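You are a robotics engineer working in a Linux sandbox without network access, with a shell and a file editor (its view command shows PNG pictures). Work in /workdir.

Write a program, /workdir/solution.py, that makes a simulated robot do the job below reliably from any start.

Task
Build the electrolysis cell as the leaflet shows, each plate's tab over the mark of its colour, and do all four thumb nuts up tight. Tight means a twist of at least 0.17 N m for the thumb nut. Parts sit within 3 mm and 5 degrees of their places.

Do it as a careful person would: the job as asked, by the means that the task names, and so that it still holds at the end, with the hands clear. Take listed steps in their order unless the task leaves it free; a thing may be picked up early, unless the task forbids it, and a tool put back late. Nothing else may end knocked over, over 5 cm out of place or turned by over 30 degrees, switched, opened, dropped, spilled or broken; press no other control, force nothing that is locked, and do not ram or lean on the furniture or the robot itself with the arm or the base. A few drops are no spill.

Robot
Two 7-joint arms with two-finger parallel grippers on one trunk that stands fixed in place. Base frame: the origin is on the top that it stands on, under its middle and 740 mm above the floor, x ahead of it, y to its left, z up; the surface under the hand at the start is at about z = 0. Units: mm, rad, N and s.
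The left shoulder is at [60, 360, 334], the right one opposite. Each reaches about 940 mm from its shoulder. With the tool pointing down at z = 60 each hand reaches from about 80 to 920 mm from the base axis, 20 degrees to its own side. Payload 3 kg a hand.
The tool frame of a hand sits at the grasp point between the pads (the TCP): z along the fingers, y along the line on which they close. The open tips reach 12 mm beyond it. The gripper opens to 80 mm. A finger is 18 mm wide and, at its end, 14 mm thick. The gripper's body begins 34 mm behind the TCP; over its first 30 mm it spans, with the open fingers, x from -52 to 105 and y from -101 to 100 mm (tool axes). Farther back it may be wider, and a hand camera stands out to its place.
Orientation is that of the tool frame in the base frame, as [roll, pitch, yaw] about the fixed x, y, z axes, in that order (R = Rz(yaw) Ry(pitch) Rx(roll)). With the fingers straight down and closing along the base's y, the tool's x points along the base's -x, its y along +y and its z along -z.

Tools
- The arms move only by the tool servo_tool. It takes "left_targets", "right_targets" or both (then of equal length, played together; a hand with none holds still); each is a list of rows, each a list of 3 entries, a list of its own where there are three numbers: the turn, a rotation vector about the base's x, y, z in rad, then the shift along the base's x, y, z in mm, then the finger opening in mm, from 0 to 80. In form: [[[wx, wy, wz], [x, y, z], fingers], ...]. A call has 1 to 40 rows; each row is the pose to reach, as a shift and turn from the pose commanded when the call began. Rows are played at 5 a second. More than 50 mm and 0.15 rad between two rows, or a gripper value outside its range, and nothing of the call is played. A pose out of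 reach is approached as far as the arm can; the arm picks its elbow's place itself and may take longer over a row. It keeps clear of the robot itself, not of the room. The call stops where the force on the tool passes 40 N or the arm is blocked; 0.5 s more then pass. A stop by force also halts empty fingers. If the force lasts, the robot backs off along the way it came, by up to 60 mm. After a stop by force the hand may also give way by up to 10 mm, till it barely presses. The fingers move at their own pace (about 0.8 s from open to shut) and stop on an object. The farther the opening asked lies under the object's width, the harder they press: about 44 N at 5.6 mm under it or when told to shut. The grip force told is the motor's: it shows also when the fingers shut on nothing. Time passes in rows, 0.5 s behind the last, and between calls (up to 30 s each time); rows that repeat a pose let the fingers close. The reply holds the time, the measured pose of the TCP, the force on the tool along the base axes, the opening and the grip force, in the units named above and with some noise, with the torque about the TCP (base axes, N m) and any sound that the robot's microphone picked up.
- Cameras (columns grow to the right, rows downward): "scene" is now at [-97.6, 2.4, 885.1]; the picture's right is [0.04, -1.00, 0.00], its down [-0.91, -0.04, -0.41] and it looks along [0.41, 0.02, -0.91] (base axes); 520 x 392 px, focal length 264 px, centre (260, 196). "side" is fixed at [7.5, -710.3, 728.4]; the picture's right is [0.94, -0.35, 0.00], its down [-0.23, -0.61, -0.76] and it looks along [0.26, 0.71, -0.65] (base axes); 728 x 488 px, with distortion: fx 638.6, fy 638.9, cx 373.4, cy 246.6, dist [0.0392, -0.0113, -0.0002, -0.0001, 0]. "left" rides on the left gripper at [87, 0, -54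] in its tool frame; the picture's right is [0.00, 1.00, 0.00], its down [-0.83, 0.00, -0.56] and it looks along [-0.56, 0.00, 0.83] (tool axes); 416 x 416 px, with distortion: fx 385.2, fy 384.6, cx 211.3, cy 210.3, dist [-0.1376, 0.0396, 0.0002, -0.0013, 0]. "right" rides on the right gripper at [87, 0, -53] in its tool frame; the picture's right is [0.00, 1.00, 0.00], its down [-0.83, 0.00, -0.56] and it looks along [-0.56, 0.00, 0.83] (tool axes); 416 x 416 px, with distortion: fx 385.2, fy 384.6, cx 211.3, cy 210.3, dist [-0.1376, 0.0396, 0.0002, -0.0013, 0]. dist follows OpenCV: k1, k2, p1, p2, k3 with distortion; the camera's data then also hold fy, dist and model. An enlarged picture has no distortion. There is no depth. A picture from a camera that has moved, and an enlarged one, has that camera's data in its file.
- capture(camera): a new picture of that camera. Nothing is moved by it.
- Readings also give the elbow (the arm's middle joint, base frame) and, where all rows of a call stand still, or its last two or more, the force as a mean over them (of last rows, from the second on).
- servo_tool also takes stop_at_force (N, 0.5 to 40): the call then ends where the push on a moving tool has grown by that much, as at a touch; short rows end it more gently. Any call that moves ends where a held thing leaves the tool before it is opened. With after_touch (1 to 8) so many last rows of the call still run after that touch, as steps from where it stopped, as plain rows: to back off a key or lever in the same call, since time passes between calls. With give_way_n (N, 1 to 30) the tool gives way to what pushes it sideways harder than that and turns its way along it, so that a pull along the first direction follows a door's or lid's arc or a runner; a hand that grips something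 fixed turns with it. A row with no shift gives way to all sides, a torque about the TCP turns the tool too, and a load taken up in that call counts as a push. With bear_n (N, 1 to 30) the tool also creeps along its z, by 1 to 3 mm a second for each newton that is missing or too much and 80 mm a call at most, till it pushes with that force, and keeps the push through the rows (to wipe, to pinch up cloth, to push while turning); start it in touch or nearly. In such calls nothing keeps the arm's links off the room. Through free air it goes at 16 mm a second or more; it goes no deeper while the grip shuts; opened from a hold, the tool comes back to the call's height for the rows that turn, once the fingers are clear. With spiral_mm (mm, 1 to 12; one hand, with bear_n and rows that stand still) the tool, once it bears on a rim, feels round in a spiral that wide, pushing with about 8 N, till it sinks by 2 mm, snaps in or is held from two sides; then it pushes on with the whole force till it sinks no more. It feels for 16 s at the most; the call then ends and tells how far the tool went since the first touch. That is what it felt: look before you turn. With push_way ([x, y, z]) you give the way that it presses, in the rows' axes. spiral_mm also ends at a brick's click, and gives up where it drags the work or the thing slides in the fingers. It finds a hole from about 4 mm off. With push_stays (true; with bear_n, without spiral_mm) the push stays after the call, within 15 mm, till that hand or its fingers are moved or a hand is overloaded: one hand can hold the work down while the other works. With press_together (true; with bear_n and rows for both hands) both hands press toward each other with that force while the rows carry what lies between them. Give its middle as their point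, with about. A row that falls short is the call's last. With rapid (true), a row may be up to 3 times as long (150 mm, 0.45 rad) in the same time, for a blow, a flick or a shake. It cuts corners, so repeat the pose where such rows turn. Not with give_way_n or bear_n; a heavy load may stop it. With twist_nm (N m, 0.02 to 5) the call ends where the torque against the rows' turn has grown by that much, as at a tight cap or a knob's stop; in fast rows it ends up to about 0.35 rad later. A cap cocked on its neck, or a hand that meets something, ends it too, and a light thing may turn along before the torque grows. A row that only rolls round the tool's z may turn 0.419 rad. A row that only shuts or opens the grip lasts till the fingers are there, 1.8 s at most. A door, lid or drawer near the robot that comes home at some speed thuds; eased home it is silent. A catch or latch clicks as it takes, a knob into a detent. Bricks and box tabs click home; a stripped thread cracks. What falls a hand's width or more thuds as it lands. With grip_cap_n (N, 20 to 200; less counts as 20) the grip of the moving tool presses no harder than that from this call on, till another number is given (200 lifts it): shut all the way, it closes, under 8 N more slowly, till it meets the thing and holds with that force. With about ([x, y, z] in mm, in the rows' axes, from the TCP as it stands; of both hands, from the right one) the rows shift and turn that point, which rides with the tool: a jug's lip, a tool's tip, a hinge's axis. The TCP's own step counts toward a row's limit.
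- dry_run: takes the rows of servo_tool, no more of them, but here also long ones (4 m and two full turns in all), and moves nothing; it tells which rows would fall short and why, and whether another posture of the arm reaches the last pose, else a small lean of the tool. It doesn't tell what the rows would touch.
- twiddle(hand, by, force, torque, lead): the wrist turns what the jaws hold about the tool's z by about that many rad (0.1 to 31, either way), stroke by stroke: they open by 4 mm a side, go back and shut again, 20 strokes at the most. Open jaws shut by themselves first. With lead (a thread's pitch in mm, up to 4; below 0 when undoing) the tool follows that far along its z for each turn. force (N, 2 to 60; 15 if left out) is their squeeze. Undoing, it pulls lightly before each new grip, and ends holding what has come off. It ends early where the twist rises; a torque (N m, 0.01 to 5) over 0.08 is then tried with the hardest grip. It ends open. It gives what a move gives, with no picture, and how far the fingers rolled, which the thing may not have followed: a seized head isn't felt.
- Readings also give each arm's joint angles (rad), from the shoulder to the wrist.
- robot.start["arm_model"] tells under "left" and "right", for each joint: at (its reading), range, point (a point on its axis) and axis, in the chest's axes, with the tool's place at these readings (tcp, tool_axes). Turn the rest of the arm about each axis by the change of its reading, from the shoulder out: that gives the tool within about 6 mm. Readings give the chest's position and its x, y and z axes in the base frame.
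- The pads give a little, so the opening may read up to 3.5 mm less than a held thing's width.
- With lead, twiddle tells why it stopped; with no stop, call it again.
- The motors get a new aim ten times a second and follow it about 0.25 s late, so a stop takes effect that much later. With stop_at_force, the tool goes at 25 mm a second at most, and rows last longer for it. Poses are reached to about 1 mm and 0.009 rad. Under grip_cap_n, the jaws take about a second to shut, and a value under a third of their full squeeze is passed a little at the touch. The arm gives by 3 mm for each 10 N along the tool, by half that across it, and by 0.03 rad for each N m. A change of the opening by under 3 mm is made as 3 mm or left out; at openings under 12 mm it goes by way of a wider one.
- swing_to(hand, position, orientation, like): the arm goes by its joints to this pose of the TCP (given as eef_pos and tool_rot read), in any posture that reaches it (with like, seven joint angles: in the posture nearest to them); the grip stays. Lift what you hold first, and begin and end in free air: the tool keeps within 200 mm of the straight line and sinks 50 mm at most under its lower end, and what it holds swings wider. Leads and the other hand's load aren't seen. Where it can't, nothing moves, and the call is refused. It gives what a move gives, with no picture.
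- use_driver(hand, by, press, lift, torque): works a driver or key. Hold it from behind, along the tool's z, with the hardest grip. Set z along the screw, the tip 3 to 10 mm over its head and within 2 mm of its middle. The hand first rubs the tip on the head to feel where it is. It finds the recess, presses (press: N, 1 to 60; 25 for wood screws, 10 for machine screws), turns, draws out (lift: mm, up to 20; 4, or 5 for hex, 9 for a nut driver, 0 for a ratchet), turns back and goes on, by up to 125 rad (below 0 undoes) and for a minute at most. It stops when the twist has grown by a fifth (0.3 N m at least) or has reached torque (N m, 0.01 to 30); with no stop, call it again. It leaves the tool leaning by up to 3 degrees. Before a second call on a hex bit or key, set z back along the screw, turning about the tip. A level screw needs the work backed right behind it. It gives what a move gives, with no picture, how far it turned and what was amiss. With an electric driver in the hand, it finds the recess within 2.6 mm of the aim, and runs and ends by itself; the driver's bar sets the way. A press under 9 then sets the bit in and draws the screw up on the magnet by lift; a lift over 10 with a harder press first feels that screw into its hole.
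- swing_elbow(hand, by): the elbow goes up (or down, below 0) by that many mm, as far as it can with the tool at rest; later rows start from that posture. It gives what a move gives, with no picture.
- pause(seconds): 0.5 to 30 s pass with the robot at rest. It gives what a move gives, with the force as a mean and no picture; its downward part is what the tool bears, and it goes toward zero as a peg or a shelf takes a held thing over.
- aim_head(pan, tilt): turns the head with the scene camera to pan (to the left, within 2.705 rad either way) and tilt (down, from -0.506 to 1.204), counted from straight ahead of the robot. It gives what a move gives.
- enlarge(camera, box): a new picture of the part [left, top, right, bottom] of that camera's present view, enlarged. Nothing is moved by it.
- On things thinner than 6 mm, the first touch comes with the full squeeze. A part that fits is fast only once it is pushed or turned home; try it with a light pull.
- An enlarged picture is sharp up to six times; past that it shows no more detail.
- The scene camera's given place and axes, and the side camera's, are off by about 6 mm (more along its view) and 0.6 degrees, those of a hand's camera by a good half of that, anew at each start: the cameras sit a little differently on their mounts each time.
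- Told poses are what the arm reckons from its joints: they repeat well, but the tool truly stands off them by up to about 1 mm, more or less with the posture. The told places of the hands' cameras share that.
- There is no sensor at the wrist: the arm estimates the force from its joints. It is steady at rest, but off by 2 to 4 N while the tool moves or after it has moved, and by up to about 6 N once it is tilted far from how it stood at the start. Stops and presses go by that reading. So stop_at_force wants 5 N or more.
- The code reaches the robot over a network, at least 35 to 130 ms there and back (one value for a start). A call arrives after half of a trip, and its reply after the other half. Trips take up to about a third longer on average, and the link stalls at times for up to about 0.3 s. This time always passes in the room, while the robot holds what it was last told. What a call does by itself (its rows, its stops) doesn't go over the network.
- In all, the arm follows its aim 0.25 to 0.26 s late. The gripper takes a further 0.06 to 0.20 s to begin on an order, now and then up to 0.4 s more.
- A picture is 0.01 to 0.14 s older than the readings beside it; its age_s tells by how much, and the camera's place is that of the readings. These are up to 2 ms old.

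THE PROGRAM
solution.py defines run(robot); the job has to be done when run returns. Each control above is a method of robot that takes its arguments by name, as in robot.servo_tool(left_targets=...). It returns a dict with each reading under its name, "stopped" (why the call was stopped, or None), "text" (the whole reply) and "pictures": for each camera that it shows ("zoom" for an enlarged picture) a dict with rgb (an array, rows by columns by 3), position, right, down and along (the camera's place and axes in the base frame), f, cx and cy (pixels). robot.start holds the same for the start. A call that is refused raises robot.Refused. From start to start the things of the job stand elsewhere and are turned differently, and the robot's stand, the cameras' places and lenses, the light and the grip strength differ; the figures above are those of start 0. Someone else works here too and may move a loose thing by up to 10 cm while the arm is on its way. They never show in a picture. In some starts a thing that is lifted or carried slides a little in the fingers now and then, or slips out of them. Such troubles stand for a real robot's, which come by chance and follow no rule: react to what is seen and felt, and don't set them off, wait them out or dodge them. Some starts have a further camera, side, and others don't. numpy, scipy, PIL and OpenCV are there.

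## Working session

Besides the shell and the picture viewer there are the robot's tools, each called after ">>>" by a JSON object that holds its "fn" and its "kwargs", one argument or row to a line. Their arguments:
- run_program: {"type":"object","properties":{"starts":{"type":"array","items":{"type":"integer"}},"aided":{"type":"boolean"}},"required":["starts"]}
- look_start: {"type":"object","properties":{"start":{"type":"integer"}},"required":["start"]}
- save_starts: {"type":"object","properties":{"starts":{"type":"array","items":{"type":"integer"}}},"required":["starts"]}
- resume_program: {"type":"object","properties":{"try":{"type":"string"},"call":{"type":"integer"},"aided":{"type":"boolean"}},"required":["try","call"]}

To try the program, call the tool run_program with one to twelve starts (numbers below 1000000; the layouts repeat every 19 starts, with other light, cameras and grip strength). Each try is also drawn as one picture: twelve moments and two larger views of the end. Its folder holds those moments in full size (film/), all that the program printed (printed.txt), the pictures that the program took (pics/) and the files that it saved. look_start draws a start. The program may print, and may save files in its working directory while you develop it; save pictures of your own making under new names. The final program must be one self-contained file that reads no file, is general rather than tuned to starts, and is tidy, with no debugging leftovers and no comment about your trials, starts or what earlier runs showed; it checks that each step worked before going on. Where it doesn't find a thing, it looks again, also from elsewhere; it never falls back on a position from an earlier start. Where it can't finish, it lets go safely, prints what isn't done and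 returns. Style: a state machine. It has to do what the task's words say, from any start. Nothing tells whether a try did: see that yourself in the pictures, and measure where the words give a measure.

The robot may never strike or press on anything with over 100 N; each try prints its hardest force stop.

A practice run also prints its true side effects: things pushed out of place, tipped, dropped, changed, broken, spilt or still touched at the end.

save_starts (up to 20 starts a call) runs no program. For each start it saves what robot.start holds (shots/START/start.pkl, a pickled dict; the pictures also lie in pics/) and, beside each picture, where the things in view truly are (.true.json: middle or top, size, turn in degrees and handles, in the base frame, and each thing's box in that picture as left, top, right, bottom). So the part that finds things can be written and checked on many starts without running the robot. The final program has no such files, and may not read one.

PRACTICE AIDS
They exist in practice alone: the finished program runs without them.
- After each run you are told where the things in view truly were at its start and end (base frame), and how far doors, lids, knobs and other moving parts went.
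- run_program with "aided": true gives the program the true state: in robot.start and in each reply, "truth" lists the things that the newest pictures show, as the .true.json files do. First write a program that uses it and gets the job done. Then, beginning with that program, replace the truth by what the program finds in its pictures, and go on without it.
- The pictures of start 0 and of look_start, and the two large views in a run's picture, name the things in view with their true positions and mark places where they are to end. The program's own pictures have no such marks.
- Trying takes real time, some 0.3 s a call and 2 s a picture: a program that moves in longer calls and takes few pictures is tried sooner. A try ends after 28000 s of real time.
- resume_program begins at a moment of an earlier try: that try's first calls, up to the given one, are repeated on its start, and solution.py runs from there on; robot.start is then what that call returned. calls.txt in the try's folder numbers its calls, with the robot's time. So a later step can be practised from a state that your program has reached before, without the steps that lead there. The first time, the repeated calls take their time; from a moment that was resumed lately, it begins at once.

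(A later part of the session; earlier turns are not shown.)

>>> {"fn": "run_program", "kwargs": {
  "starts": [5,6,7,8,9,10,11,12,13,14,15,16],
  "aided": true
}}

```text
start 5: the program ran to its end; ended at 175 s after 140 calls; force stops 0; side effects: none; picture: runs/016_start5/film.png
truly, at the start (base frame, mm): cell base middle [215.0, 36.0, 40.0], turned -164.0 degrees; cell gasket middle [213.0, 399.0, 20.0], turned -88.0 degrees; anode plate middle [330.0, 257.0, 20.0], turned -94.0 degrees; membrane frame middle [321.0, 400.0, 20.0], turned -77.0 degrees; cathode plate middle [229.0, 274.0, 20.0], turned -93.0 degrees; cell gasket middle [405.0, 245.0, 20.0], turned -90.0 degrees; top cell block middle [200.0, -217.0, 9.0], turned -124.0 degrees; clamp bar middle [355.0, -196.0, 18.0], turned -91.0 degrees; clamp bar middle [340.0, -239.0, 18.0], turned -96.0 degrees; thumb nut middle [344.0, -283.0, 12.0], turned 85.0 degrees; thumb nut middle [65.0, -63.0, 8.0], turned 10.0 degrees; thumb nut middle [358.0, -82.0, 9.0], turned 29.0 degrees; thumb nut middle [510.0, -231.0, 8.0], turned 152.0 degrees; leaflet middle [558.0, 43.0, 133.0], turned -88.0 degrees
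truly, at the end (base frame, mm): cell base middle [215.0, 36.0, 40.0], turned -164.0 degrees; cell gasket middle [213.0, 399.0, 20.0], turned -88.0 degrees; anode plate middle [330.0, 257.0, 20.0], turned -94.0 degrees; membrane frame middle [321.0, 400.0, 20.0], turned -77.0 degrees; cathode plate middle [229.0, 274.0, 20.0], turned -93.0 degrees; cell gasket middle [386.0, 245.0, 20.0], turned -90.0 degrees; top cell block middle [200.0, -218.0, 9.0], turned -124.0 degrees; clamp bar middle [355.0, -196.0, 18.0], turned -91.0 degrees; clamp bar middle [341.0, -239.0, 18.0], turned -96.0 degrees; thumb nut middle [344.0, -283.0, 12.0], turned 85.0 degrees; thumb nut middle [65.0, -63.0, 8.0], turned 10.0 degrees; thumb nut middle [358.0, -82.0, 9.0], turned 29.0 degrees; thumb nut middle [510.0, -231.0, 8.0], turned 152.0 degrees
cell gasket [213.0, 399.0, 20.0] left inf
anode plate [330.0, 257.0, 20.0] right 0.0
membrane frame [321.0, 400.0, 20.0] left 7.79
cathode plate [229.0, 274.0, 20.0] left inf
cell gasket [405.0, 245.0, 20.0] left inf
top cell block [200.0, -217.0, 9.0] left 0.01
clamp bar [355.0, -196.0, 18.0] left 0.0
clamp bar [340.0, -239.0, 18.0] left 0.0
thumb nut [344.0, -283.0, 12.0] left 0.0
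thumb nut [65.0, -63.0, 8.0] left inf
thumb nut [358.0, -82.0, 9.0] left 0.0
thumb nut [510.0, -231.0, 8.0] right 4.9
CARRY anode plate 3.5 [55.2, 55.2, 55.2, 55.2, 55.2] 21.6
CARRY top cell block 5 [55.7, 55.7, 55.7, 55.7, 55.7] 25.9
CARRY clamp bar 5 [15.1, 15.1, 15.1, 15.1, 15.1] 29.0
[]

start 6: the program ran to its end; ended at 203 s after 165 calls; force stops 1, the hardest at 40 N; side effects: none; picture: runs/016_start6/film.png
truly, at the start (base frame, mm): cell base middle [366.0, -7.0, 40.0], turned 6.0 degrees; cell gasket middle [255.0, 352.0, 20.0], turned -91.0 degrees; anode plate middle [360.0, 207.0, 20.0], turned -90.0 degrees; membrane frame middle [357.0, 341.0, 20.0], turned -75.0 degrees; cathode plate middle [278.0, 200.0, 20.0], turned -90.0 degrees; cell gasket middle [463.0, 202.0, 20.0], turned -83.0 degrees; top cell block middle [236.0, -293.0, 9.0], turned -161.0 degrees; clamp bar middle [401.0, -225.0, 18.0], turned -93.0 degrees; clamp bar middle [404.0, -279.0, 18.0], turned -90.0 degrees; thumb nut middle [404.0, -353.0, 12.0], turned -84.0 degrees; thumb nut middle [222.0, 21.0, 8.0], turned -98.0 degrees; thumb nut middle [313.0, -118.0, 8.0], turned 138.0 degrees; thumb nut middle [490.0, -177.0, 12.0], turned 70.0 degrees; leaflet middle [627.0, -19.0, 133.0], turned -88.0 degrees
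truly, at the end (base frame, mm): cell base middle [366.0, -7.0, 40.0], turned 6.0 degrees; cell gasket middle [255.0, 352.0, 20.0], turned -91.0 degrees; anode plate middle [359.0, 207.0, 20.0], turned -90.0 degrees; membrane frame middle [357.0, 341.0, 20.0], turned -75.0 degrees; cathode plate middle [277.0, 200.0, 20.0], turned -91.0 degrees; cell gasket middle [463.0, 202.0, 20.0], turned -83.0 degrees; top cell block middle [237.0, -293.0, 9.0], turned -162.0 degrees; clamp bar middle [401.0, -225.0, 18.0], turned -93.0 degrees; clamp bar middle [404.0, -279.0, 18.0], turned -90.0 degrees; thumb nut middle [404.0, -353.0, 12.0], turned -84.0 degrees; thumb nut middle [155.0, 88.0, 8.0], turned -84.0 degrees; thumb nut middle [313.0, -118.0, 8.0], turned 138.0 degrees; thumb nut middle [490.0, -177.0, 12.0], turned 70.0 degrees
cell gasket [255.0, 352.0, 20.0] left inf
anode plate [360.0, 207.0, 20.0] right 0.0
membrane frame [357.0, 341.0, 20.0] right 0.0
cathode plate [278.0, 200.0, 20.0] right 0.0
cell gasket [463.0, 202.0, 20.0] left inf
top cell block [236.0, -293.0, 9.0] left 0.45
clamp bar [401.0, -225.0, 18.0] left 0.0
clamp bar [404.0, -279.0, 18.0] left 0.0
thumb nut [404.0, -353.0, 12.0] left 0.0
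thumb nut [222.0, 21.0, 8.0] right 0.0
thumb nut [313.0, -118.0, 8.0] right 0.0
thumb nut [490.0, -177.0, 12.0] left 0.79
CARRY anode plate 3.5 [55.4, 55.4, 55.4, 55.4, 55.4] 18.2
CARRY cathode plate 8 [55.5, 55.5, 55.5, 55.5, 55.5] 18.8
CARRY top cell block 5 [55.8, 55.7, 55.8, 55.8, 55.8] 27.1
CARRY clamp bar 5 [21.4, 0.0, 0.0] 30.3
CARRY clamp bar 5 [15.2, 15.2, 15.2, 15.2, 15.2] 26.7
[(122, 'servo_tool', 'stopped in row 1 (left hand): the force on the tool passed i')]

start 7: the program ran to its end; ended at 166 s after 135 calls; force stops 1, the hardest at 40 N; side effects: none; picture: runs/016_start7/film.png
truly, at the start (base frame, mm): cell base middle [274.0, 65.0, 40.0], turned -131.0 degrees; cell gasket middle [215.0, 395.0, 20.0], turned -90.0 degrees; anode plate middle [316.0, 271.0, 20.0], turned -84.0 degrees; membrane frame middle [306.0, 401.0, 20.0], turned -84.0 degrees; cathode plate middle [223.0, 270.0, 20.0], turned -82.0 degrees; cell gasket middle [405.0, 245.0, 20.0], turned -90.0 degrees; top cell block middle [172.0, -184.0, 9.0], turned 68.0 degrees; clamp bar middle [340.0, -172.0, 18.0], turned -92.0 degrees; clamp bar middle [372.0, -228.0, 17.0], turned -88.0 degrees; thumb nut middle [350.0, -358.0, 8.0], turned 118.0 degrees; thumb nut middle [128.0, 29.0, 8.0], turned -97.0 degrees; thumb nut middle [100.0, -33.0, 8.0], turned -166.0 degrees; thumb nut middle [405.0, 18.0, 8.0], turned -179.0 degrees; leaflet middle [570.0, -32.0, 133.0], turned -93.0 degrees
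truly, at the end (base frame, mm): cell base middle [274.0, 65.0, 40.0], turned -131.0 degrees; cell gasket middle [215.0, 395.0, 20.0], turned -90.0 degrees; anode plate middle [316.0, 271.0, 20.0], turned -84.0 degrees; membrane frame middle [306.0, 401.0, 20.0], turned -84.0 degrees; cathode plate middle [223.0, 270.0, 20.0], turned -82.0 degrees; cell gasket middle [405.0, 245.0, 20.0], turned -90.0 degrees; top cell block middle [185.0, -192.0, 9.0], turned 92.0 degrees; clamp bar middle [340.0, -172.0, 18.0], turned -92.0 degrees; clamp bar middle [372.0, -228.0, 17.0], turned -88.0 degrees; thumb nut middle [350.0, -358.0, 8.0], turned 118.0 degrees; thumb nut middle [128.0, 29.0, 8.0], turned -97.0 degrees; thumb nut middle [100.0, -33.0, 8.0], turned -166.0 degrees; thumb nut middle [405.0, 18.0, 8.0], turned -179.0 degrees
cell gasket [215.0, 395.0, 20.0] left inf
anode plate [316.0, 271.0, 20.0] right 0.0
membrane frame [306.0, 401.0, 20.0] left 8.03
cathode plate [223.0, 270.0, 20.0] left inf
cell gasket [405.0, 245.0, 20.0] right 0.67
top cell block [172.0, -184.0, 9.0] left 0.0
clamp bar [340.0, -172.0, 18.0] left 0.0
clamp bar [372.0, -228.0, 17.0] left 0.0
thumb nut [350.0, -358.0, 8.0] left 0.0
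thumb nut [128.0, 29.0, 8.0] left 0.01
thumb nut [100.0, -33.0, 8.0] right 2.96
thumb nut [405.0, 18.0, 8.0] right 0.0
CARRY anode plate 3.5 [55.3, 9.2, 0.0] 19.4
CARRY top cell block 5 [55.9, 0.0, 0.0] 17.7
CARRY clamp bar 5 [15.3, 15.3, 15.3, 15.3, 15.3] 25.1
[(31, 'servo_tool', 'stopped in row 3 (right hand): the held thing left the tool;'), (88, 'servo_tool', 'stopped in row 2 (left hand): the held thing left the tool; '), (90, 'servo_tool', 'stopped in row 3 (left hand): the force on the tool passed i')]

start 8: the program ran to its end; ended at 181 s after 149 calls; force stops 0; side effects: none; picture: runs/016_start8/film.png
truly, at the start (base frame, mm): cell base middle [194.0, -54.0, 40.0], turned 101.0 degrees; cell gasket middle [278.0, 352.0, 20.0], turned -95.0 degrees; anode plate middle [360.0, 207.0, 20.0], turned -90.0 degrees; membrane frame middle [383.0, 336.0, 19.0], turned -110.0 degrees; cathode plate middle [277.0, 220.0, 20.0], turned -82.0 degrees; cell gasket middle [452.0, 214.0, 18.0], turned -76.0 degrees; top cell block middle [380.0, -37.0, 9.0], turned 73.0 degrees; clamp bar middle [417.0, -175.0, 8.0], turned -105.0 degrees; clamp bar middle [413.0, -310.0, 18.0], turned -68.0 degrees; thumb nut middle [587.0, -329.0, 8.0], turned -136.0 degrees; thumb nut middle [268.0, -350.0, 8.0], turned -109.0 degrees; thumb nut middle [193.0, -292.0, 8.0], turned 55.0 degrees; thumb nut middle [259.0, -204.0, 8.0], turned -140.0 degrees; leaflet middle [625.0, 76.0, 133.0], turned -91.0 degrees
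truly, at the end (base frame, mm): cell base middle [194.0, -54.0, 40.0], turned 101.0 degrees; cell gasket middle [278.0, 352.0, 20.0], turned -95.0 degrees; anode plate middle [359.0, 207.0, 20.0], turned -90.0 degrees; membrane frame middle [383.0, 336.0, 19.0], turned -110.0 degrees; cathode plate middle [276.0, 220.0, 20.0], turned -82.0 degrees; cell gasket middle [452.0, 214.0, 18.0], turned -76.0 degrees; top cell block middle [380.0, -37.0, 9.0], turned 73.0 degrees; clamp bar middle [417.0, -175.0, 8.0], turned -105.0 degrees; clamp bar middle [413.0, -310.0, 18.0], turned -68.0 degrees; thumb nut middle [587.0, -329.0, 8.0], turned -136.0 degrees; thumb nut middle [268.0, -350.0, 8.0], turned -109.0 degrees; thumb nut middle [193.0, -292.0, 8.0], turned 55.0 degrees; thumb nut middle [259.0, -204.0, 8.0], turned -140.0 degrees
cell gasket [278.0, 352.0, 20.0] right 1.77
anode plate [360.0, 207.0, 20.0] right 0.0
membrane frame [383.0, 336.0, 19.0] right 0.0
cathode plate [277.0, 220.0, 20.0] right 0.0
cell gasket [452.0, 214.0, 18.0] right 1.02
top cell block [380.0, -37.0, 9.0] left 0.0
clamp bar [417.0, -175.0, 8.0] left 0.0
clamp bar [413.0, -310.0, 18.0] left 0.0
thumb nut [587.0, -329.0, 8.0] right 0.0
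thumb nut [268.0, -350.0, 8.0] left 0.63
thumb nut [193.0, -292.0, 8.0] left inf
thumb nut [259.0, -204.0, 8.0] left 0.0
CARRY anode plate 3.5 [55.4, 55.4, 55.4, 55.4, 55.4] 19.8
CARRY cathode plate 8 [55.8, 55.4, 55.4, 55.4, 55.4] 19.8
CARRY top cell block 5 [55.8, 55.8, 55.8, 55.8, 55.8] 24.9
[]

start 9: the program ran to its end; ended at 172 s after 141 calls; force stops 0; side effects: none; picture: runs/016_start9/film.png
truly, at the start (base frame, mm): cell base middle [159.0, 124.0, 40.0], turned -175.0 degrees; cell gasket middle [261.0, 452.0, 20.0], turned -94.0 degrees; anode plate middle [368.0, 321.0, 20.0], turned -95.0 degrees; membrane frame middle [438.0, 457.0, 6.0], turned -89.0 degrees; cathode plate middle [279.0, 305.0, 20.0], turned -93.0 degrees; cell gasket middle [455.0, 295.0, 20.0], turned -90.0 degrees; top cell block middle [125.0, -162.0, 9.0], turned -31.0 degrees; clamp bar middle [405.0, -97.0, 18.0], turned -100.0 degrees; clamp bar middle [407.0, -201.0, 18.0], turned -97.0 degrees; thumb nut middle [254.0, -89.0, 8.0], turned -172.0 degrees; thumb nut middle [448.0, 127.0, 8.0], turned 137.0 degrees; thumb nut middle [533.0, -223.0, 8.0], turned 172.0 degrees; thumb nut middle [464.0, -149.0, 12.0], turned -2.0 degrees; leaflet middle [606.0, 138.0, 133.0], turned -88.0 degrees
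truly, at the end (base frame, mm): cell base middle [159.0, 124.0, 40.0], turned -175.0 degrees; cell gasket middle [261.0, 452.0, 20.0], turned -94.0 degrees; anode plate middle [368.0, 321.0, 20.0], turned -95.0 degrees; membrane frame middle [438.0, 457.0, 6.0], turned -89.0 degrees; cathode plate middle [279.0, 305.0, 20.0], turned -93.0 degrees; cell gasket middle [455.0, 295.0, 20.0], turned -90.0 degrees; top cell block middle [404.0, -96.0, 31.0], turned 170.0 degrees; clamp bar middle [405.0, -97.0, 18.0], turned -100.0 degrees; clamp bar middle [407.0, -201.0, 18.0], turned -97.0 degrees; thumb nut middle [254.0, -89.0, 8.0], turned -172.0 degrees; thumb nut middle [448.0, 127.0, 8.0], turned 137.0 degrees; thumb nut middle [533.0, -223.0, 8.0], turned 172.0 degrees; thumb nut middle [464.0, -149.0, 12.0], turned -2.0 degrees
cell gasket [261.0, 452.0, 20.0] left 9.49
anode plate [368.0, 321.0, 20.0] right 0.0
membrane frame [438.0, 457.0, 6.0] left 0.0
cathode plate [279.0, 305.0, 20.0] right 0.52
cell gasket [455.0, 295.0, 20.0] left inf
top cell block [125.0, -162.0, 9.0] left 3.98
clamp bar [405.0, -97.0, 18.0] left 0.0
clamp bar [407.0, -201.0, 18.0] left 0.0
thumb nut [254.0, -89.0, 8.0] left 0.0
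thumb nut [448.0, 127.0, 8.0] left 0.0
thumb nut [533.0, -223.0, 8.0] right 0.0
thumb nut [464.0, -149.0, 12.0] right 0.0
CARRY anode plate 3.5 [55.3, 55.3, 55.3, 55.3, 55.3] 17.8
CARRY cathode plate 8 [55.5, 55.5, 55.5, 55.5, 55.5] 17.9
TROUBLE top cell block the left arm has no clear way
[]

start 10: the program crashed; ended at 162 s after 133 calls; force stops 0; side effects: none; picture: runs/016_start10/film.png
truly, at the start (base frame, mm): cell base middle [200.0, 37.0, 40.0], turned 8.0 degrees; cell gasket middle [267.0, 345.0, 20.0], turned -98.0 degrees; anode plate middle [366.0, 207.0, 20.0], turned -74.0 degrees; membrane frame middle [366.0, 343.0, 20.0], turned -99.0 degrees; cathode plate middle [265.0, 193.0, 20.0], turned -90.0 degrees; cell gasket middle [468.0, 192.0, 20.0], turned -88.0 degrees; top cell block middle [161.0, -217.0, 9.0], turned -27.0 degrees; clamp bar middle [399.0, -193.0, 18.0], turned -85.0 degrees; clamp bar middle [432.0, -237.0, 15.0], turned -93.0 degrees; thumb nut middle [468.0, -27.0, 8.0], turned 45.0 degrees; thumb nut middle [356.0, -384.0, 8.0], turned 20.0 degrees; thumb nut middle [320.0, 29.0, 8.0], turned 148.0 degrees; thumb nut middle [411.0, 2.0, 8.0], turned -5.0 degrees; leaflet middle [629.0, 0.0, 133.0], turned -90.0 degrees
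truly, at the end (base frame, mm): cell base middle [200.0, 37.0, 40.0], turned 8.0 degrees; cell gasket middle [267.0, 345.0, 20.0], turned -98.0 degrees; anode plate middle [367.0, 208.0, 20.0], turned -74.0 degrees; membrane frame middle [366.0, 343.0, 20.0], turned -99.0 degrees; cathode plate middle [265.0, 193.0, 20.0], turned -90.0 degrees; cell gasket middle [468.0, 192.0, 20.0], turned -88.0 degrees; top cell block middle [161.0, -217.0, 9.0], turned -27.0 degrees; clamp bar middle [399.0, -193.0, 18.0], turned -85.0 degrees; clamp bar middle [432.0, -237.0, 15.0], turned -93.0 degrees; thumb nut middle [468.0, -27.0, 8.0], turned 45.0 degrees; thumb nut middle [356.0, -384.0, 8.0], turned 20.0 degrees; thumb nut middle [320.0, 29.0, 8.0], turned 148.0 degrees; thumb nut middle [411.0, 2.0, 8.0], turned -5.0 degrees; leaflet middle [629.0, 0.0, 133.0], turned -90.0 degrees
cell gasket [267.0, 345.0, 20.0] right 4.68
anode plate [366.0, 207.0, 20.0] left 0.0
membrane frame [366.0, 343.0, 20.0] right 0.0
cathode plate [265.0, 193.0, 20.0] right 0.0
cell gasket [468.0, 192.0, 20.0] left 2.25
top cell block [161.0, -217.0, 9.0] left inf
clamp bar [399.0, -193.0, 18.0] left 0.0
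clamp bar [432.0, -237.0, 15.0] left 0.0
thumb nut [468.0, -27.0, 8.0] right 0.0
thumb nut [356.0, -384.0, 8.0] right 1.96
thumb nut [320.0, 29.0, 8.0] left 0.0
thumb nut [411.0, 2.0, 8.0] left 0.0
CARRY cathode plate 8 [55.5, 55.5, 55.5, 55.5, 55.5] 18.9
CARRY anode plate 3.5 [55.1, 55.1, 55.1, 55.1, 55.1] 18.9
[]
Traceback (most recent call last):
  File "solution.py", line 318, in call
    reply = getattr(self.robot, control)(**arguments)
Refused: it found no way there; nothing moved

The above exception was the direct cause of the following exception:

Traceback (most recent call last):
  File "solution.py", line 480, in run
    A.travel(h,PARKED)
    ~~~~~~~~^^^^^^^^^^
  File "solution.py", line 371, in travel
    self.swing(hand, stop)
    ~~~~~~~~~~^^^^^^^^^^^^
  File "solution.py", line 365, in swing
    self.call("swing_to", hand=hand, position=T[:3, 3].tolist(), like=q.tolist(),
    ~~~~~~~~~^^^^^^^^^^^^^^^^^^^^^^^^^^^^^^^^^^^^^^^^^^^^^^^^^^^^^^^^^^^^^^^^^^^^
  File "solution.py", line 378, in _logged
    r = _call(self, control, **a)
  File "solution.py", line 320, in call
    raise Trouble(f"{control} was refused: {refusal}") from refusal
<run_path>.Trouble: swing_to was refused: it found no way there; nothing moved

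start 11: the program ran to its end; ended at 160 s after 127 calls; force stops 0; side effects: none; picture: runs/016_start11/film.png
truly, at the start (base frame, mm): cell base middle [276.0, -14.0, 40.0], turned -88.0 degrees; cell gasket middle [290.0, 354.0, 18.0], turned -88.0 degrees; anode plate middle [376.0, 199.0, 20.0], turned -90.0 degrees; membrane frame middle [438.0, 354.0, 6.0], turned -91.0 degrees; cathode plate middle [264.0, 201.0, 20.0], turned -89.0 degrees; cell gasket middle [453.0, 222.0, 14.0], turned -90.0 degrees; top cell block middle [96.0, -219.0, 9.0], turned -98.0 degrees; clamp bar middle [416.0, -172.0, 8.0], turned -100.0 degrees; clamp bar middle [407.0, -306.0, 18.0], turned -90.0 degrees; thumb nut middle [587.0, -276.0, 8.0], turned -46.0 degrees; thumb nut middle [187.0, -129.0, 8.0], turned 23.0 degrees; thumb nut middle [331.0, -406.0, 8.0], turned 27.0 degrees; thumb nut middle [391.0, 40.0, 8.0], turned -141.0 degrees; leaflet middle [619.0, -26.0, 133.0], turned -86.0 degrees
truly, at the end (base frame, mm): cell base middle [276.0, -14.0, 40.0], turned -88.0 degrees; cell gasket middle [290.0, 354.0, 18.0], turned -88.0 degrees; anode plate middle [375.0, 199.0, 20.0], turned -90.0 degrees; membrane frame middle [438.0, 354.0, 6.0], turned -91.0 degrees; cathode plate middle [264.0, 201.0, 20.0], turned -89.0 degrees; cell gasket middle [453.0, 222.0, 14.0], turned -90.0 degrees; top cell block middle [96.0, -219.0, 9.0], turned -98.0 degrees; clamp bar middle [416.0, -172.0, 8.0], turned -100.0 degrees; clamp bar middle [407.0, -306.0, 18.0], turned -90.0 degrees; thumb nut middle [587.0, -276.0, 8.0], turned -46.0 degrees; thumb nut middle [187.0, -129.0, 8.0], turned 23.0 degrees; thumb nut middle [331.0, -406.0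, 8.0], turned 27.0 degrees; thumb nut middle [391.0, 40.0, 8.0], turned -141.0 degrees
cell gasket [290.0, 354.0, 18.0] right 0.18
anode plate [376.0, 199.0, 20.0] left 0.0
membrane frame [438.0, 354.0, 6.0] left 0.0
cathode plate [264.0, 201.0, 20.0] right 0.0
cell gasket [453.0, 222.0, 14.0] left inf
top cell block [96.0, -219.0, 9.0] left inf
clamp bar [416.0, -172.0, 8.0] left 0.0
clamp bar [407.0, -306.0, 18.0] right 0.0
thumb nut [587.0, -276.0, 8.0] left inf
thumb nut [187.0, -129.0, 8.0] left 0.0
thumb nut [331.0, -406.0, 8.0] right 4.54
thumb nut [391.0, 40.0, 8.0] right 0.0
CARRY cathode plate 8 [55.4, 55.4, 55.4, 55.4, 55.4] 17.7
CARRY anode plate 3.5 [55.3, 55.3, 55.3, 55.3, 55.3] 18.2
[]

start 12: the program ran to its end; ended at 173 s after 163 calls; force stops 0; side effects: none; picture: runs/016_start12/film.png
truly, at the start (base frame, mm): cell base middle [306.0, 14.0, 40.0], turned -91.0 degrees; cell gasket middle [264.0, 343.0, 20.0], turned -100.0 degrees; anode plate middle [375.0, 215.0, 20.0], turned -89.0 degrees; membrane frame middle [373.0, 341.0, 20.0], turned -87.0 degrees; cathode plate middle [260.0, 209.0, 20.0], turned -94.0 degrees; cell gasket middle [457.0, 196.0, 20.0], turned -84.0 degrees; top cell block middle [150.0, 94.0, 9.0], turned 103.0 degrees; clamp bar middle [390.0, -255.0, 18.0], turned -89.0 degrees; clamp bar middle [421.0, -305.0, 17.0], turned -99.0 degrees; thumb nut middle [422.0, -46.0, 8.0], turned -172.0 degrees; thumb nut middle [139.0, -169.0, 8.0], turned 92.0 degrees; thumb nut middle [491.0, -254.0, 12.0], turned -151.0 degrees; thumb nut middle [533.0, -349.0, 8.0], turned 80.0 degrees; leaflet middle [629.0, 0.0, 133.0], turned -90.0 degrees
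truly, at the end (base frame, mm): cell base middle [306.0, 14.0, 40.0], turned -91.0 degrees; cell gasket middle [264.0, 343.0, 20.0], turned -100.0 degrees; anode plate middle [375.0, 216.0, 20.0], turned -89.0 degrees; membrane frame middle [373.0, 341.0, 20.0], turned -87.0 degrees; cathode plate middle [259.0, 209.0, 20.0], turned -94.0 degrees; cell gasket middle [457.0, 196.0, 20.0], turned -84.0 degrees; top cell block middle [150.0, 94.0, 9.0], turned 104.0 degrees; clamp bar middle [390.0, -255.0, 18.0], turned -89.0 degrees; clamp bar middle [450.0, -296.0, 14.0], turned -100.0 degrees; thumb nut middle [422.0, -46.0, 8.0], turned -172.0 degrees; thumb nut middle [139.0, -169.0, 8.0], turned 92.0 degrees; thumb nut middle [491.0, -254.0, 12.0], turned -151.0 degrees; thumb nut middle [533.0, -349.0, 8.0], turned 80.0 degrees
cell gasket [264.0, 343.0, 20.0] right 5.44
anode plate [375.0, 215.0, 20.0] right 0.0
membrane frame [373.0, 341.0, 20.0] right 0.0
cathode plate [260.0, 209.0, 20.0] right 0.0
cell gasket [457.0, 196.0, 20.0] right 1.34
top cell block [150.0, 94.0, 9.0] right 0.22
clamp bar [390.0, -255.0, 18.0] right 0.0
clamp bar [421.0, -305.0, 17.0] left 0.0
thumb nut [422.0, -46.0, 8.0] right 0.0
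thumb nut [139.0, -169.0, 8.0] left 0.47
thumb nut [491.0, -254.0, 12.0] right 0.17
thumb nut [533.0, -349.0, 8.0] right 0.0
CARRY anode plate 3.5 [55.3, 55.3, 55.3, 55.3, 55.3] 17.8
CARRY cathode plate 8 [55.6, 55.6, 55.6, 55.6, 55.6] 16.3
CARRY top cell block 5 [55.6, 55.6, 55.6, 55.6, 55.6] 28.5
CARRY clamp bar 5 [15.0, 15.0, 15.0, 15.0, 15.0] 28.3
[]

start 13: the program ran to its end; ended at 191 s after 148 calls; force stops 0; side effects: none; picture: runs/016_start13/film.png
truly, at the start (base frame, mm): cell base middle [195.0, -36.0, 40.0], turned -122.0 degrees; cell gasket middle [277.0, 350.0, 20.0], turned -90.0 degrees; anode plate middle [366.0, 208.0, 20.0], turned -81.0 degrees; membrane frame middle [385.0, 353.0, 18.0], turned -87.0 degrees; cathode plate middle [261.0, 221.0, 20.0], turned -96.0 degrees; cell gasket middle [452.0, 187.0, 20.0], turned -96.0 degrees; top cell block middle [500.0, -453.0, 9.0], turned 1.0 degrees; clamp bar middle [398.0, -177.0, 8.0], turned -90.0 degrees; clamp bar middle [409.0, -304.0, 18.0], turned -94.0 degrees; thumb nut middle [393.0, -109.0, 8.0], turned 112.0 degrees; thumb nut middle [462.0, -67.0, 8.0], turned -139.0 degrees; thumb nut middle [484.0, -197.0, 12.0], turned 46.0 degrees; thumb nut middle [106.0, -201.0, 8.0], turned 52.0 degrees; leaflet middle [619.0, 6.0, 133.0], turned -92.0 degrees
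truly, at the end (base frame, mm): cell base middle [195.0, -36.0, 40.0], turned -122.0 degrees; cell gasket middle [277.0, 350.0, 20.0], turned -90.0 degrees; anode plate middle [366.0, 207.0, 20.0], turned -81.0 degrees; membrane frame middle [385.0, 353.0, 18.0], turned -87.0 degrees; cathode plate middle [261.0, 221.0, 20.0], turned -96.0 degrees; cell gasket middle [452.0, 187.0, 20.0], turned -96.0 degrees; top cell block middle [500.0, -453.0, 9.0], turned 1.0 degrees; clamp bar middle [423.0, -160.0, 8.0], turned -90.0 degrees; clamp bar middle [409.0, -304.0, 18.0], turned -94.0 degrees; thumb nut middle [393.0, -109.0, 8.0], turned 112.0 degrees; thumb nut middle [462.0, -67.0, 8.0], turned -139.0 degrees; thumb nut middle [484.0, -197.0, 12.0], turned 46.0 degrees; thumb nut middle [106.0, -201.0, 8.0], turned 52.0 degrees
cell gasket [277.0, 350.0, 20.0] right 1.94
anode plate [366.0, 208.0, 20.0] left 0.0
membrane frame [385.0, 353.0, 18.0] right 0.0
cathode plate [261.0, 221.0, 20.0] right 0.0
cell gasket [452.0, 187.0, 20.0] right 1.26
top cell block [500.0, -453.0, 9.0] right 0.0
clamp bar [398.0, -177.0, 8.0] right 0.0
clamp bar [409.0, -304.0, 18.0] right 0.0
thumb nut [393.0, -109.0, 8.0] left 0.0
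thumb nut [462.0, -67.0, 8.0] right 0.0
thumb nut [484.0, -197.0, 12.0] right 1.19
thumb nut [106.0, -201.0, 8.0] left inf
CARRY cathode plate 8 [55.4, 55.4, 55.4, 55.4, 55.4] 18.0
CARRY top cell block 5 [55.8, 55.8, 55.8, 55.8, 55.8] 31.4
CARRY anode plate 3.5 [55.4, 55.4, 55.4, 55.4, 55.4] 17.9
[]

start 14: the program ran to its end; ended at 175 s after 153 calls; force stops 0; side effects: none; picture: runs/016_start14/film.png
truly, at the start (base frame, mm): cell base middle [422.0, 13.0, 40.0], turned -164.0 degrees; cell gasket middle [286.0, 392.0, 19.0], turned -81.0 degrees; anode plate middle [346.0, 248.0, 20.0], turned -95.0 degrees; membrane frame middle [427.0, 403.0, 6.0], turned -82.0 degrees; cathode plate middle [265.0, 243.0, 20.0], turned -90.0 degrees; cell gasket middle [428.0, 283.0, 14.0], turned -93.0 degrees; top cell block middle [236.0, 28.0, 9.0], turned 53.0 degrees; clamp bar middle [420.0, -141.0, 17.0], turned -85.0 degrees; clamp bar middle [402.0, -255.0, 18.0], turned -99.0 degrees; thumb nut middle [472.0, -360.0, 8.0], turned -19.0 degrees; thumb nut middle [184.0, -158.0, 8.0], turned -148.0 degrees; thumb nut middle [267.0, -94.0, 8.0], turned -171.0 degrees; thumb nut middle [629.0, -259.0, 8.0], turned 95.0 degrees; leaflet middle [629.0, 50.0, 133.0], turned -90.0 degrees
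truly, at the end (base frame, mm): cell base middle [422.0, 13.0, 40.0], turned -164.0 degrees; cell gasket middle [286.0, 392.0, 19.0], turned -81.0 degrees; anode plate middle [345.0, 248.0, 20.0], turned -95.0 degrees; membrane frame middle [427.0, 403.0, 6.0], turned -82.0 degrees; cathode plate middle [266.0, 242.0, 20.0], turned -90.0 degrees; cell gasket middle [428.0, 283.0, 14.0], turned -93.0 degrees; top cell block middle [235.0, 28.0, 9.0], turned 53.0 degrees; clamp bar middle [420.0, -141.0, 17.0], turned -85.0 degrees; clamp bar middle [402.0, -255.0, 18.0], turned -99.0 degrees; thumb nut middle [472.0, -360.0, 8.0], turned -19.0 degrees; thumb nut middle [184.0, -158.0, 8.0], turned -148.0 degrees; thumb nut middle [267.0, -94.0, 8.0], turned -171.0 degrees; thumb nut middle [629.0, -259.0, 8.0], turned 95.0 degrees
cell gasket [286.0, 392.0, 19.0] right 1.65
anode plate [346.0, 248.0, 20.0] right 0.0
membrane frame [427.0, 403.0, 6.0] left 0.0
cathode plate [265.0, 243.0, 20.0] right 0.0
cell gasket [428.0, 283.0, 14.0] left 0.0
top cell block [236.0, 28.0, 9.0] right 0.0
clamp bar [420.0, -141.0, 17.0] left 0.0
clamp bar [402.0, -255.0, 18.0] right 0.0
thumb nut [472.0, -360.0, 8.0] right 0.0
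thumb nut [184.0, -158.0, 8.0] left 0.0
thumb nut [267.0, -94.0, 8.0] left 0.0
thumb nut [629.0, -259.0, 8.0] right 3.0
CARRY anode plate 3.5 [55.2, 55.2, 55.2, 55.2, 55.2] 17.5
CARRY cathode plate 8 [55.4, 55.4, 55.4, 55.4, 55.4] 18.0
CARRY top cell block 5 [55.6, 55.6, 55.6, 55.6, 55.6] 29.8
[]

start 15: the program ran to its end; ended at 168 s after 147 calls; force stops 0; side effects: none; picture: runs/016_start15/film.png
truly, at the start (base frame, mm): cell base middle [317.0, -36.0, 40.0], turned -170.0 degrees; cell gasket middle [288.0, 344.0, 19.0], turned -100.0 degrees; anode plate middle [360.0, 208.0, 20.0], turned -93.0 degrees; membrane frame middle [389.0, 341.0, 17.0], turned -103.0 degrees; cathode plate middle [266.0, 209.0, 20.0], turned -92.0 degrees; cell gasket middle [455.0, 191.0, 20.0], turned -89.0 degrees; top cell block middle [130.0, -178.0, 9.0], turned -40.0 degrees; clamp bar middle [419.0, -172.0, 8.0], turned -88.0 degrees; clamp bar middle [405.0, -294.0, 18.0], turned -100.0 degrees; thumb nut middle [573.0, -344.0, 8.0], turned -27.0 degrees; thumb nut middle [226.0, -175.0, 8.0], turned 142.0 degrees; thumb nut middle [508.0, -200.0, 10.0], turned -7.0 degrees; thumb nut middle [458.0, -45.0, 8.0], turned -168.0 degrees; leaflet middle [632.0, -28.0, 133.0], turned -89.0 degrees
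truly, at the end (base frame, mm): cell base middle [317.0, -36.0, 40.0], turned -170.0 degrees; cell gasket middle [288.0, 344.0, 19.0], turned -100.0 degrees; anode plate middle [360.0, 208.0, 20.0], turned -93.0 degrees; membrane frame middle [389.0, 341.0, 17.0], turned -103.0 degrees; cathode plate middle [266.0, 209.0, 20.0], turned -92.0 degrees; cell gasket middle [455.0, 191.0, 20.0], turned -89.0 degrees; top cell block middle [130.0, -178.0, 9.0], turned -40.0 degrees; clamp bar middle [419.0, -172.0, 8.0], turned -88.0 degrees; clamp bar middle [405.0, -294.0, 18.0], turned -100.0 degrees; thumb nut middle [573.0, -344.0, 8.0], turned -27.0 degrees; thumb nut middle [226.0, -175.0, 8.0], turned 142.0 degrees; thumb nut middle [508.0, -200.0, 10.0], turned -7.0 degrees; thumb nut middle [458.0, -45.0, 8.0], turned -168.0 degrees
cell gasket [288.0, 344.0, 19.0] right 0.13
anode plate [360.0, 208.0, 20.0] left 0.0
membrane frame [389.0, 341.0, 17.0] right 0.0
cathode plate [266.0, 209.0, 20.0] right 0.0
cell gasket [455.0, 191.0, 20.0] left 1.27
top cell block [130.0, -178.0, 9.0] left inf
clamp bar [419.0, -172.0, 8.0] left 0.0
clamp bar [405.0, -294.0, 18.0] left 0.0
thumb nut [573.0, -344.0, 8.0] right 0.0
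thumb nut [226.0, -175.0, 8.0] left 0.0
thumb nut [508.0, -200.0, 10.0] right 1.36
thumb nut [458.0, -45.0, 8.0] right 0.0
CARRY cathode plate 8 [55.5, 55.5, 55.5, 55.5, 55.5] 20.4
CARRY anode plate 3.5 [55.2, 55.2, 55.2, 55.2, 55.2] 19.7
CARRY clamp bar 5 [15.3, 15.3, 15.0, 15.0, 15.0] 24.3
[]

start 16: the program ran to its end; ended at 181 s after 152 calls; force stops 0; side effects: none; picture: runs/016_start16/film.png
truly, at the start (base frame, mm): cell base middle [269.0, 108.0, 40.0], turned 150.0 degrees; cell gasket middle [334.0, 441.0, 18.0], turned -75.0 degrees; anode plate middle [369.0, 309.0, 20.0], turned -97.0 degrees; membrane frame middle [437.0, 451.0, 6.0], turned -90.0 degrees; cathode plate middle [265.0, 293.0, 20.0], turned -90.0 degrees; cell gasket middle [456.0, 290.0, 20.0], turned -88.0 degrees; top cell block middle [154.0, -63.0, 9.0], turned -30.0 degrees; clamp bar middle [407.0, -79.0, 8.0], turned -101.0 degrees; clamp bar middle [408.0, -166.0, 18.0], turned -82.0 degrees; thumb nut middle [408.0, 91.0, 8.0], turned -43.0 degrees; thumb nut middle [457.0, 100.0, 8.0], turned 153.0 degrees; thumb nut middle [287.0, -17.0, 8.0], turned 7.0 degrees; thumb nut middle [185.0, -214.0, 8.0], turned 118.0 degrees; leaflet middle [631.0, 75.0, 133.0], turned -89.0 degrees
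truly, at the end (base frame, mm): cell base middle [269.0, 108.0, 40.0], turned 150.0 degrees; cell gasket middle [334.0, 441.0, 18.0], turned -75.0 degrees; anode plate middle [369.0, 309.0, 20.0], turned -97.0 degrees; membrane frame middle [437.0, 451.0, 6.0], turned -90.0 degrees; cathode plate middle [266.0, 293.0, 20.0], turned -90.0 degrees; cell gasket middle [456.0, 290.0, 20.0], turned -88.0 degrees; top cell block middle [154.0, -63.0, 9.0], turned -30.0 degrees; clamp bar middle [407.0, -79.0, 8.0], turned -101.0 degrees; clamp bar middle [408.0, -166.0, 18.0], turned -82.0 degrees; thumb nut middle [408.0, 91.0, 8.0], turned -43.0 degrees; thumb nut middle [457.0, 100.0, 8.0], turned 153.0 degrees; thumb nut middle [287.0, -17.0, 8.0], turned 7.0 degrees; thumb nut middle [185.0, -214.0, 8.0], turned 118.0 degrees
cell gasket [334.0, 441.0, 18.0] left 3.08
anode plate [369.0, 309.0, 20.0] right 0.0
membrane frame [437.0, 451.0, 6.0] left 0.01
cathode plate [265.0, 293.0, 20.0] right 2.27
cell gasket [456.0, 290.0, 20.0] right 1.43
top cell block [154.0, -63.0, 9.0] left 0.01
clamp bar [407.0, -79.0, 8.0] right 0.0
clamp bar [408.0, -166.0, 18.0] left 0.0
thumb nut [408.0, 91.0, 8.0] left 0.0
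thumb nut [457.0, 100.0, 8.0] right 0.0
thumb nut [287.0, -17.0, 8.0] right 0.0
thumb nut [185.0, -214.0, 8.0] left 0.01
CARRY anode plate 3.5 [55.2, 55.2, 55.2, 55.2, 55.2] 18.3
CARRY cathode plate 8 [55.5, 55.5, 55.5, 55.5, 55.5] 16.7
CARRY top cell block 5 [55.8, 55.8, 55.8, 55.8, 55.8] 28.1
[]
```

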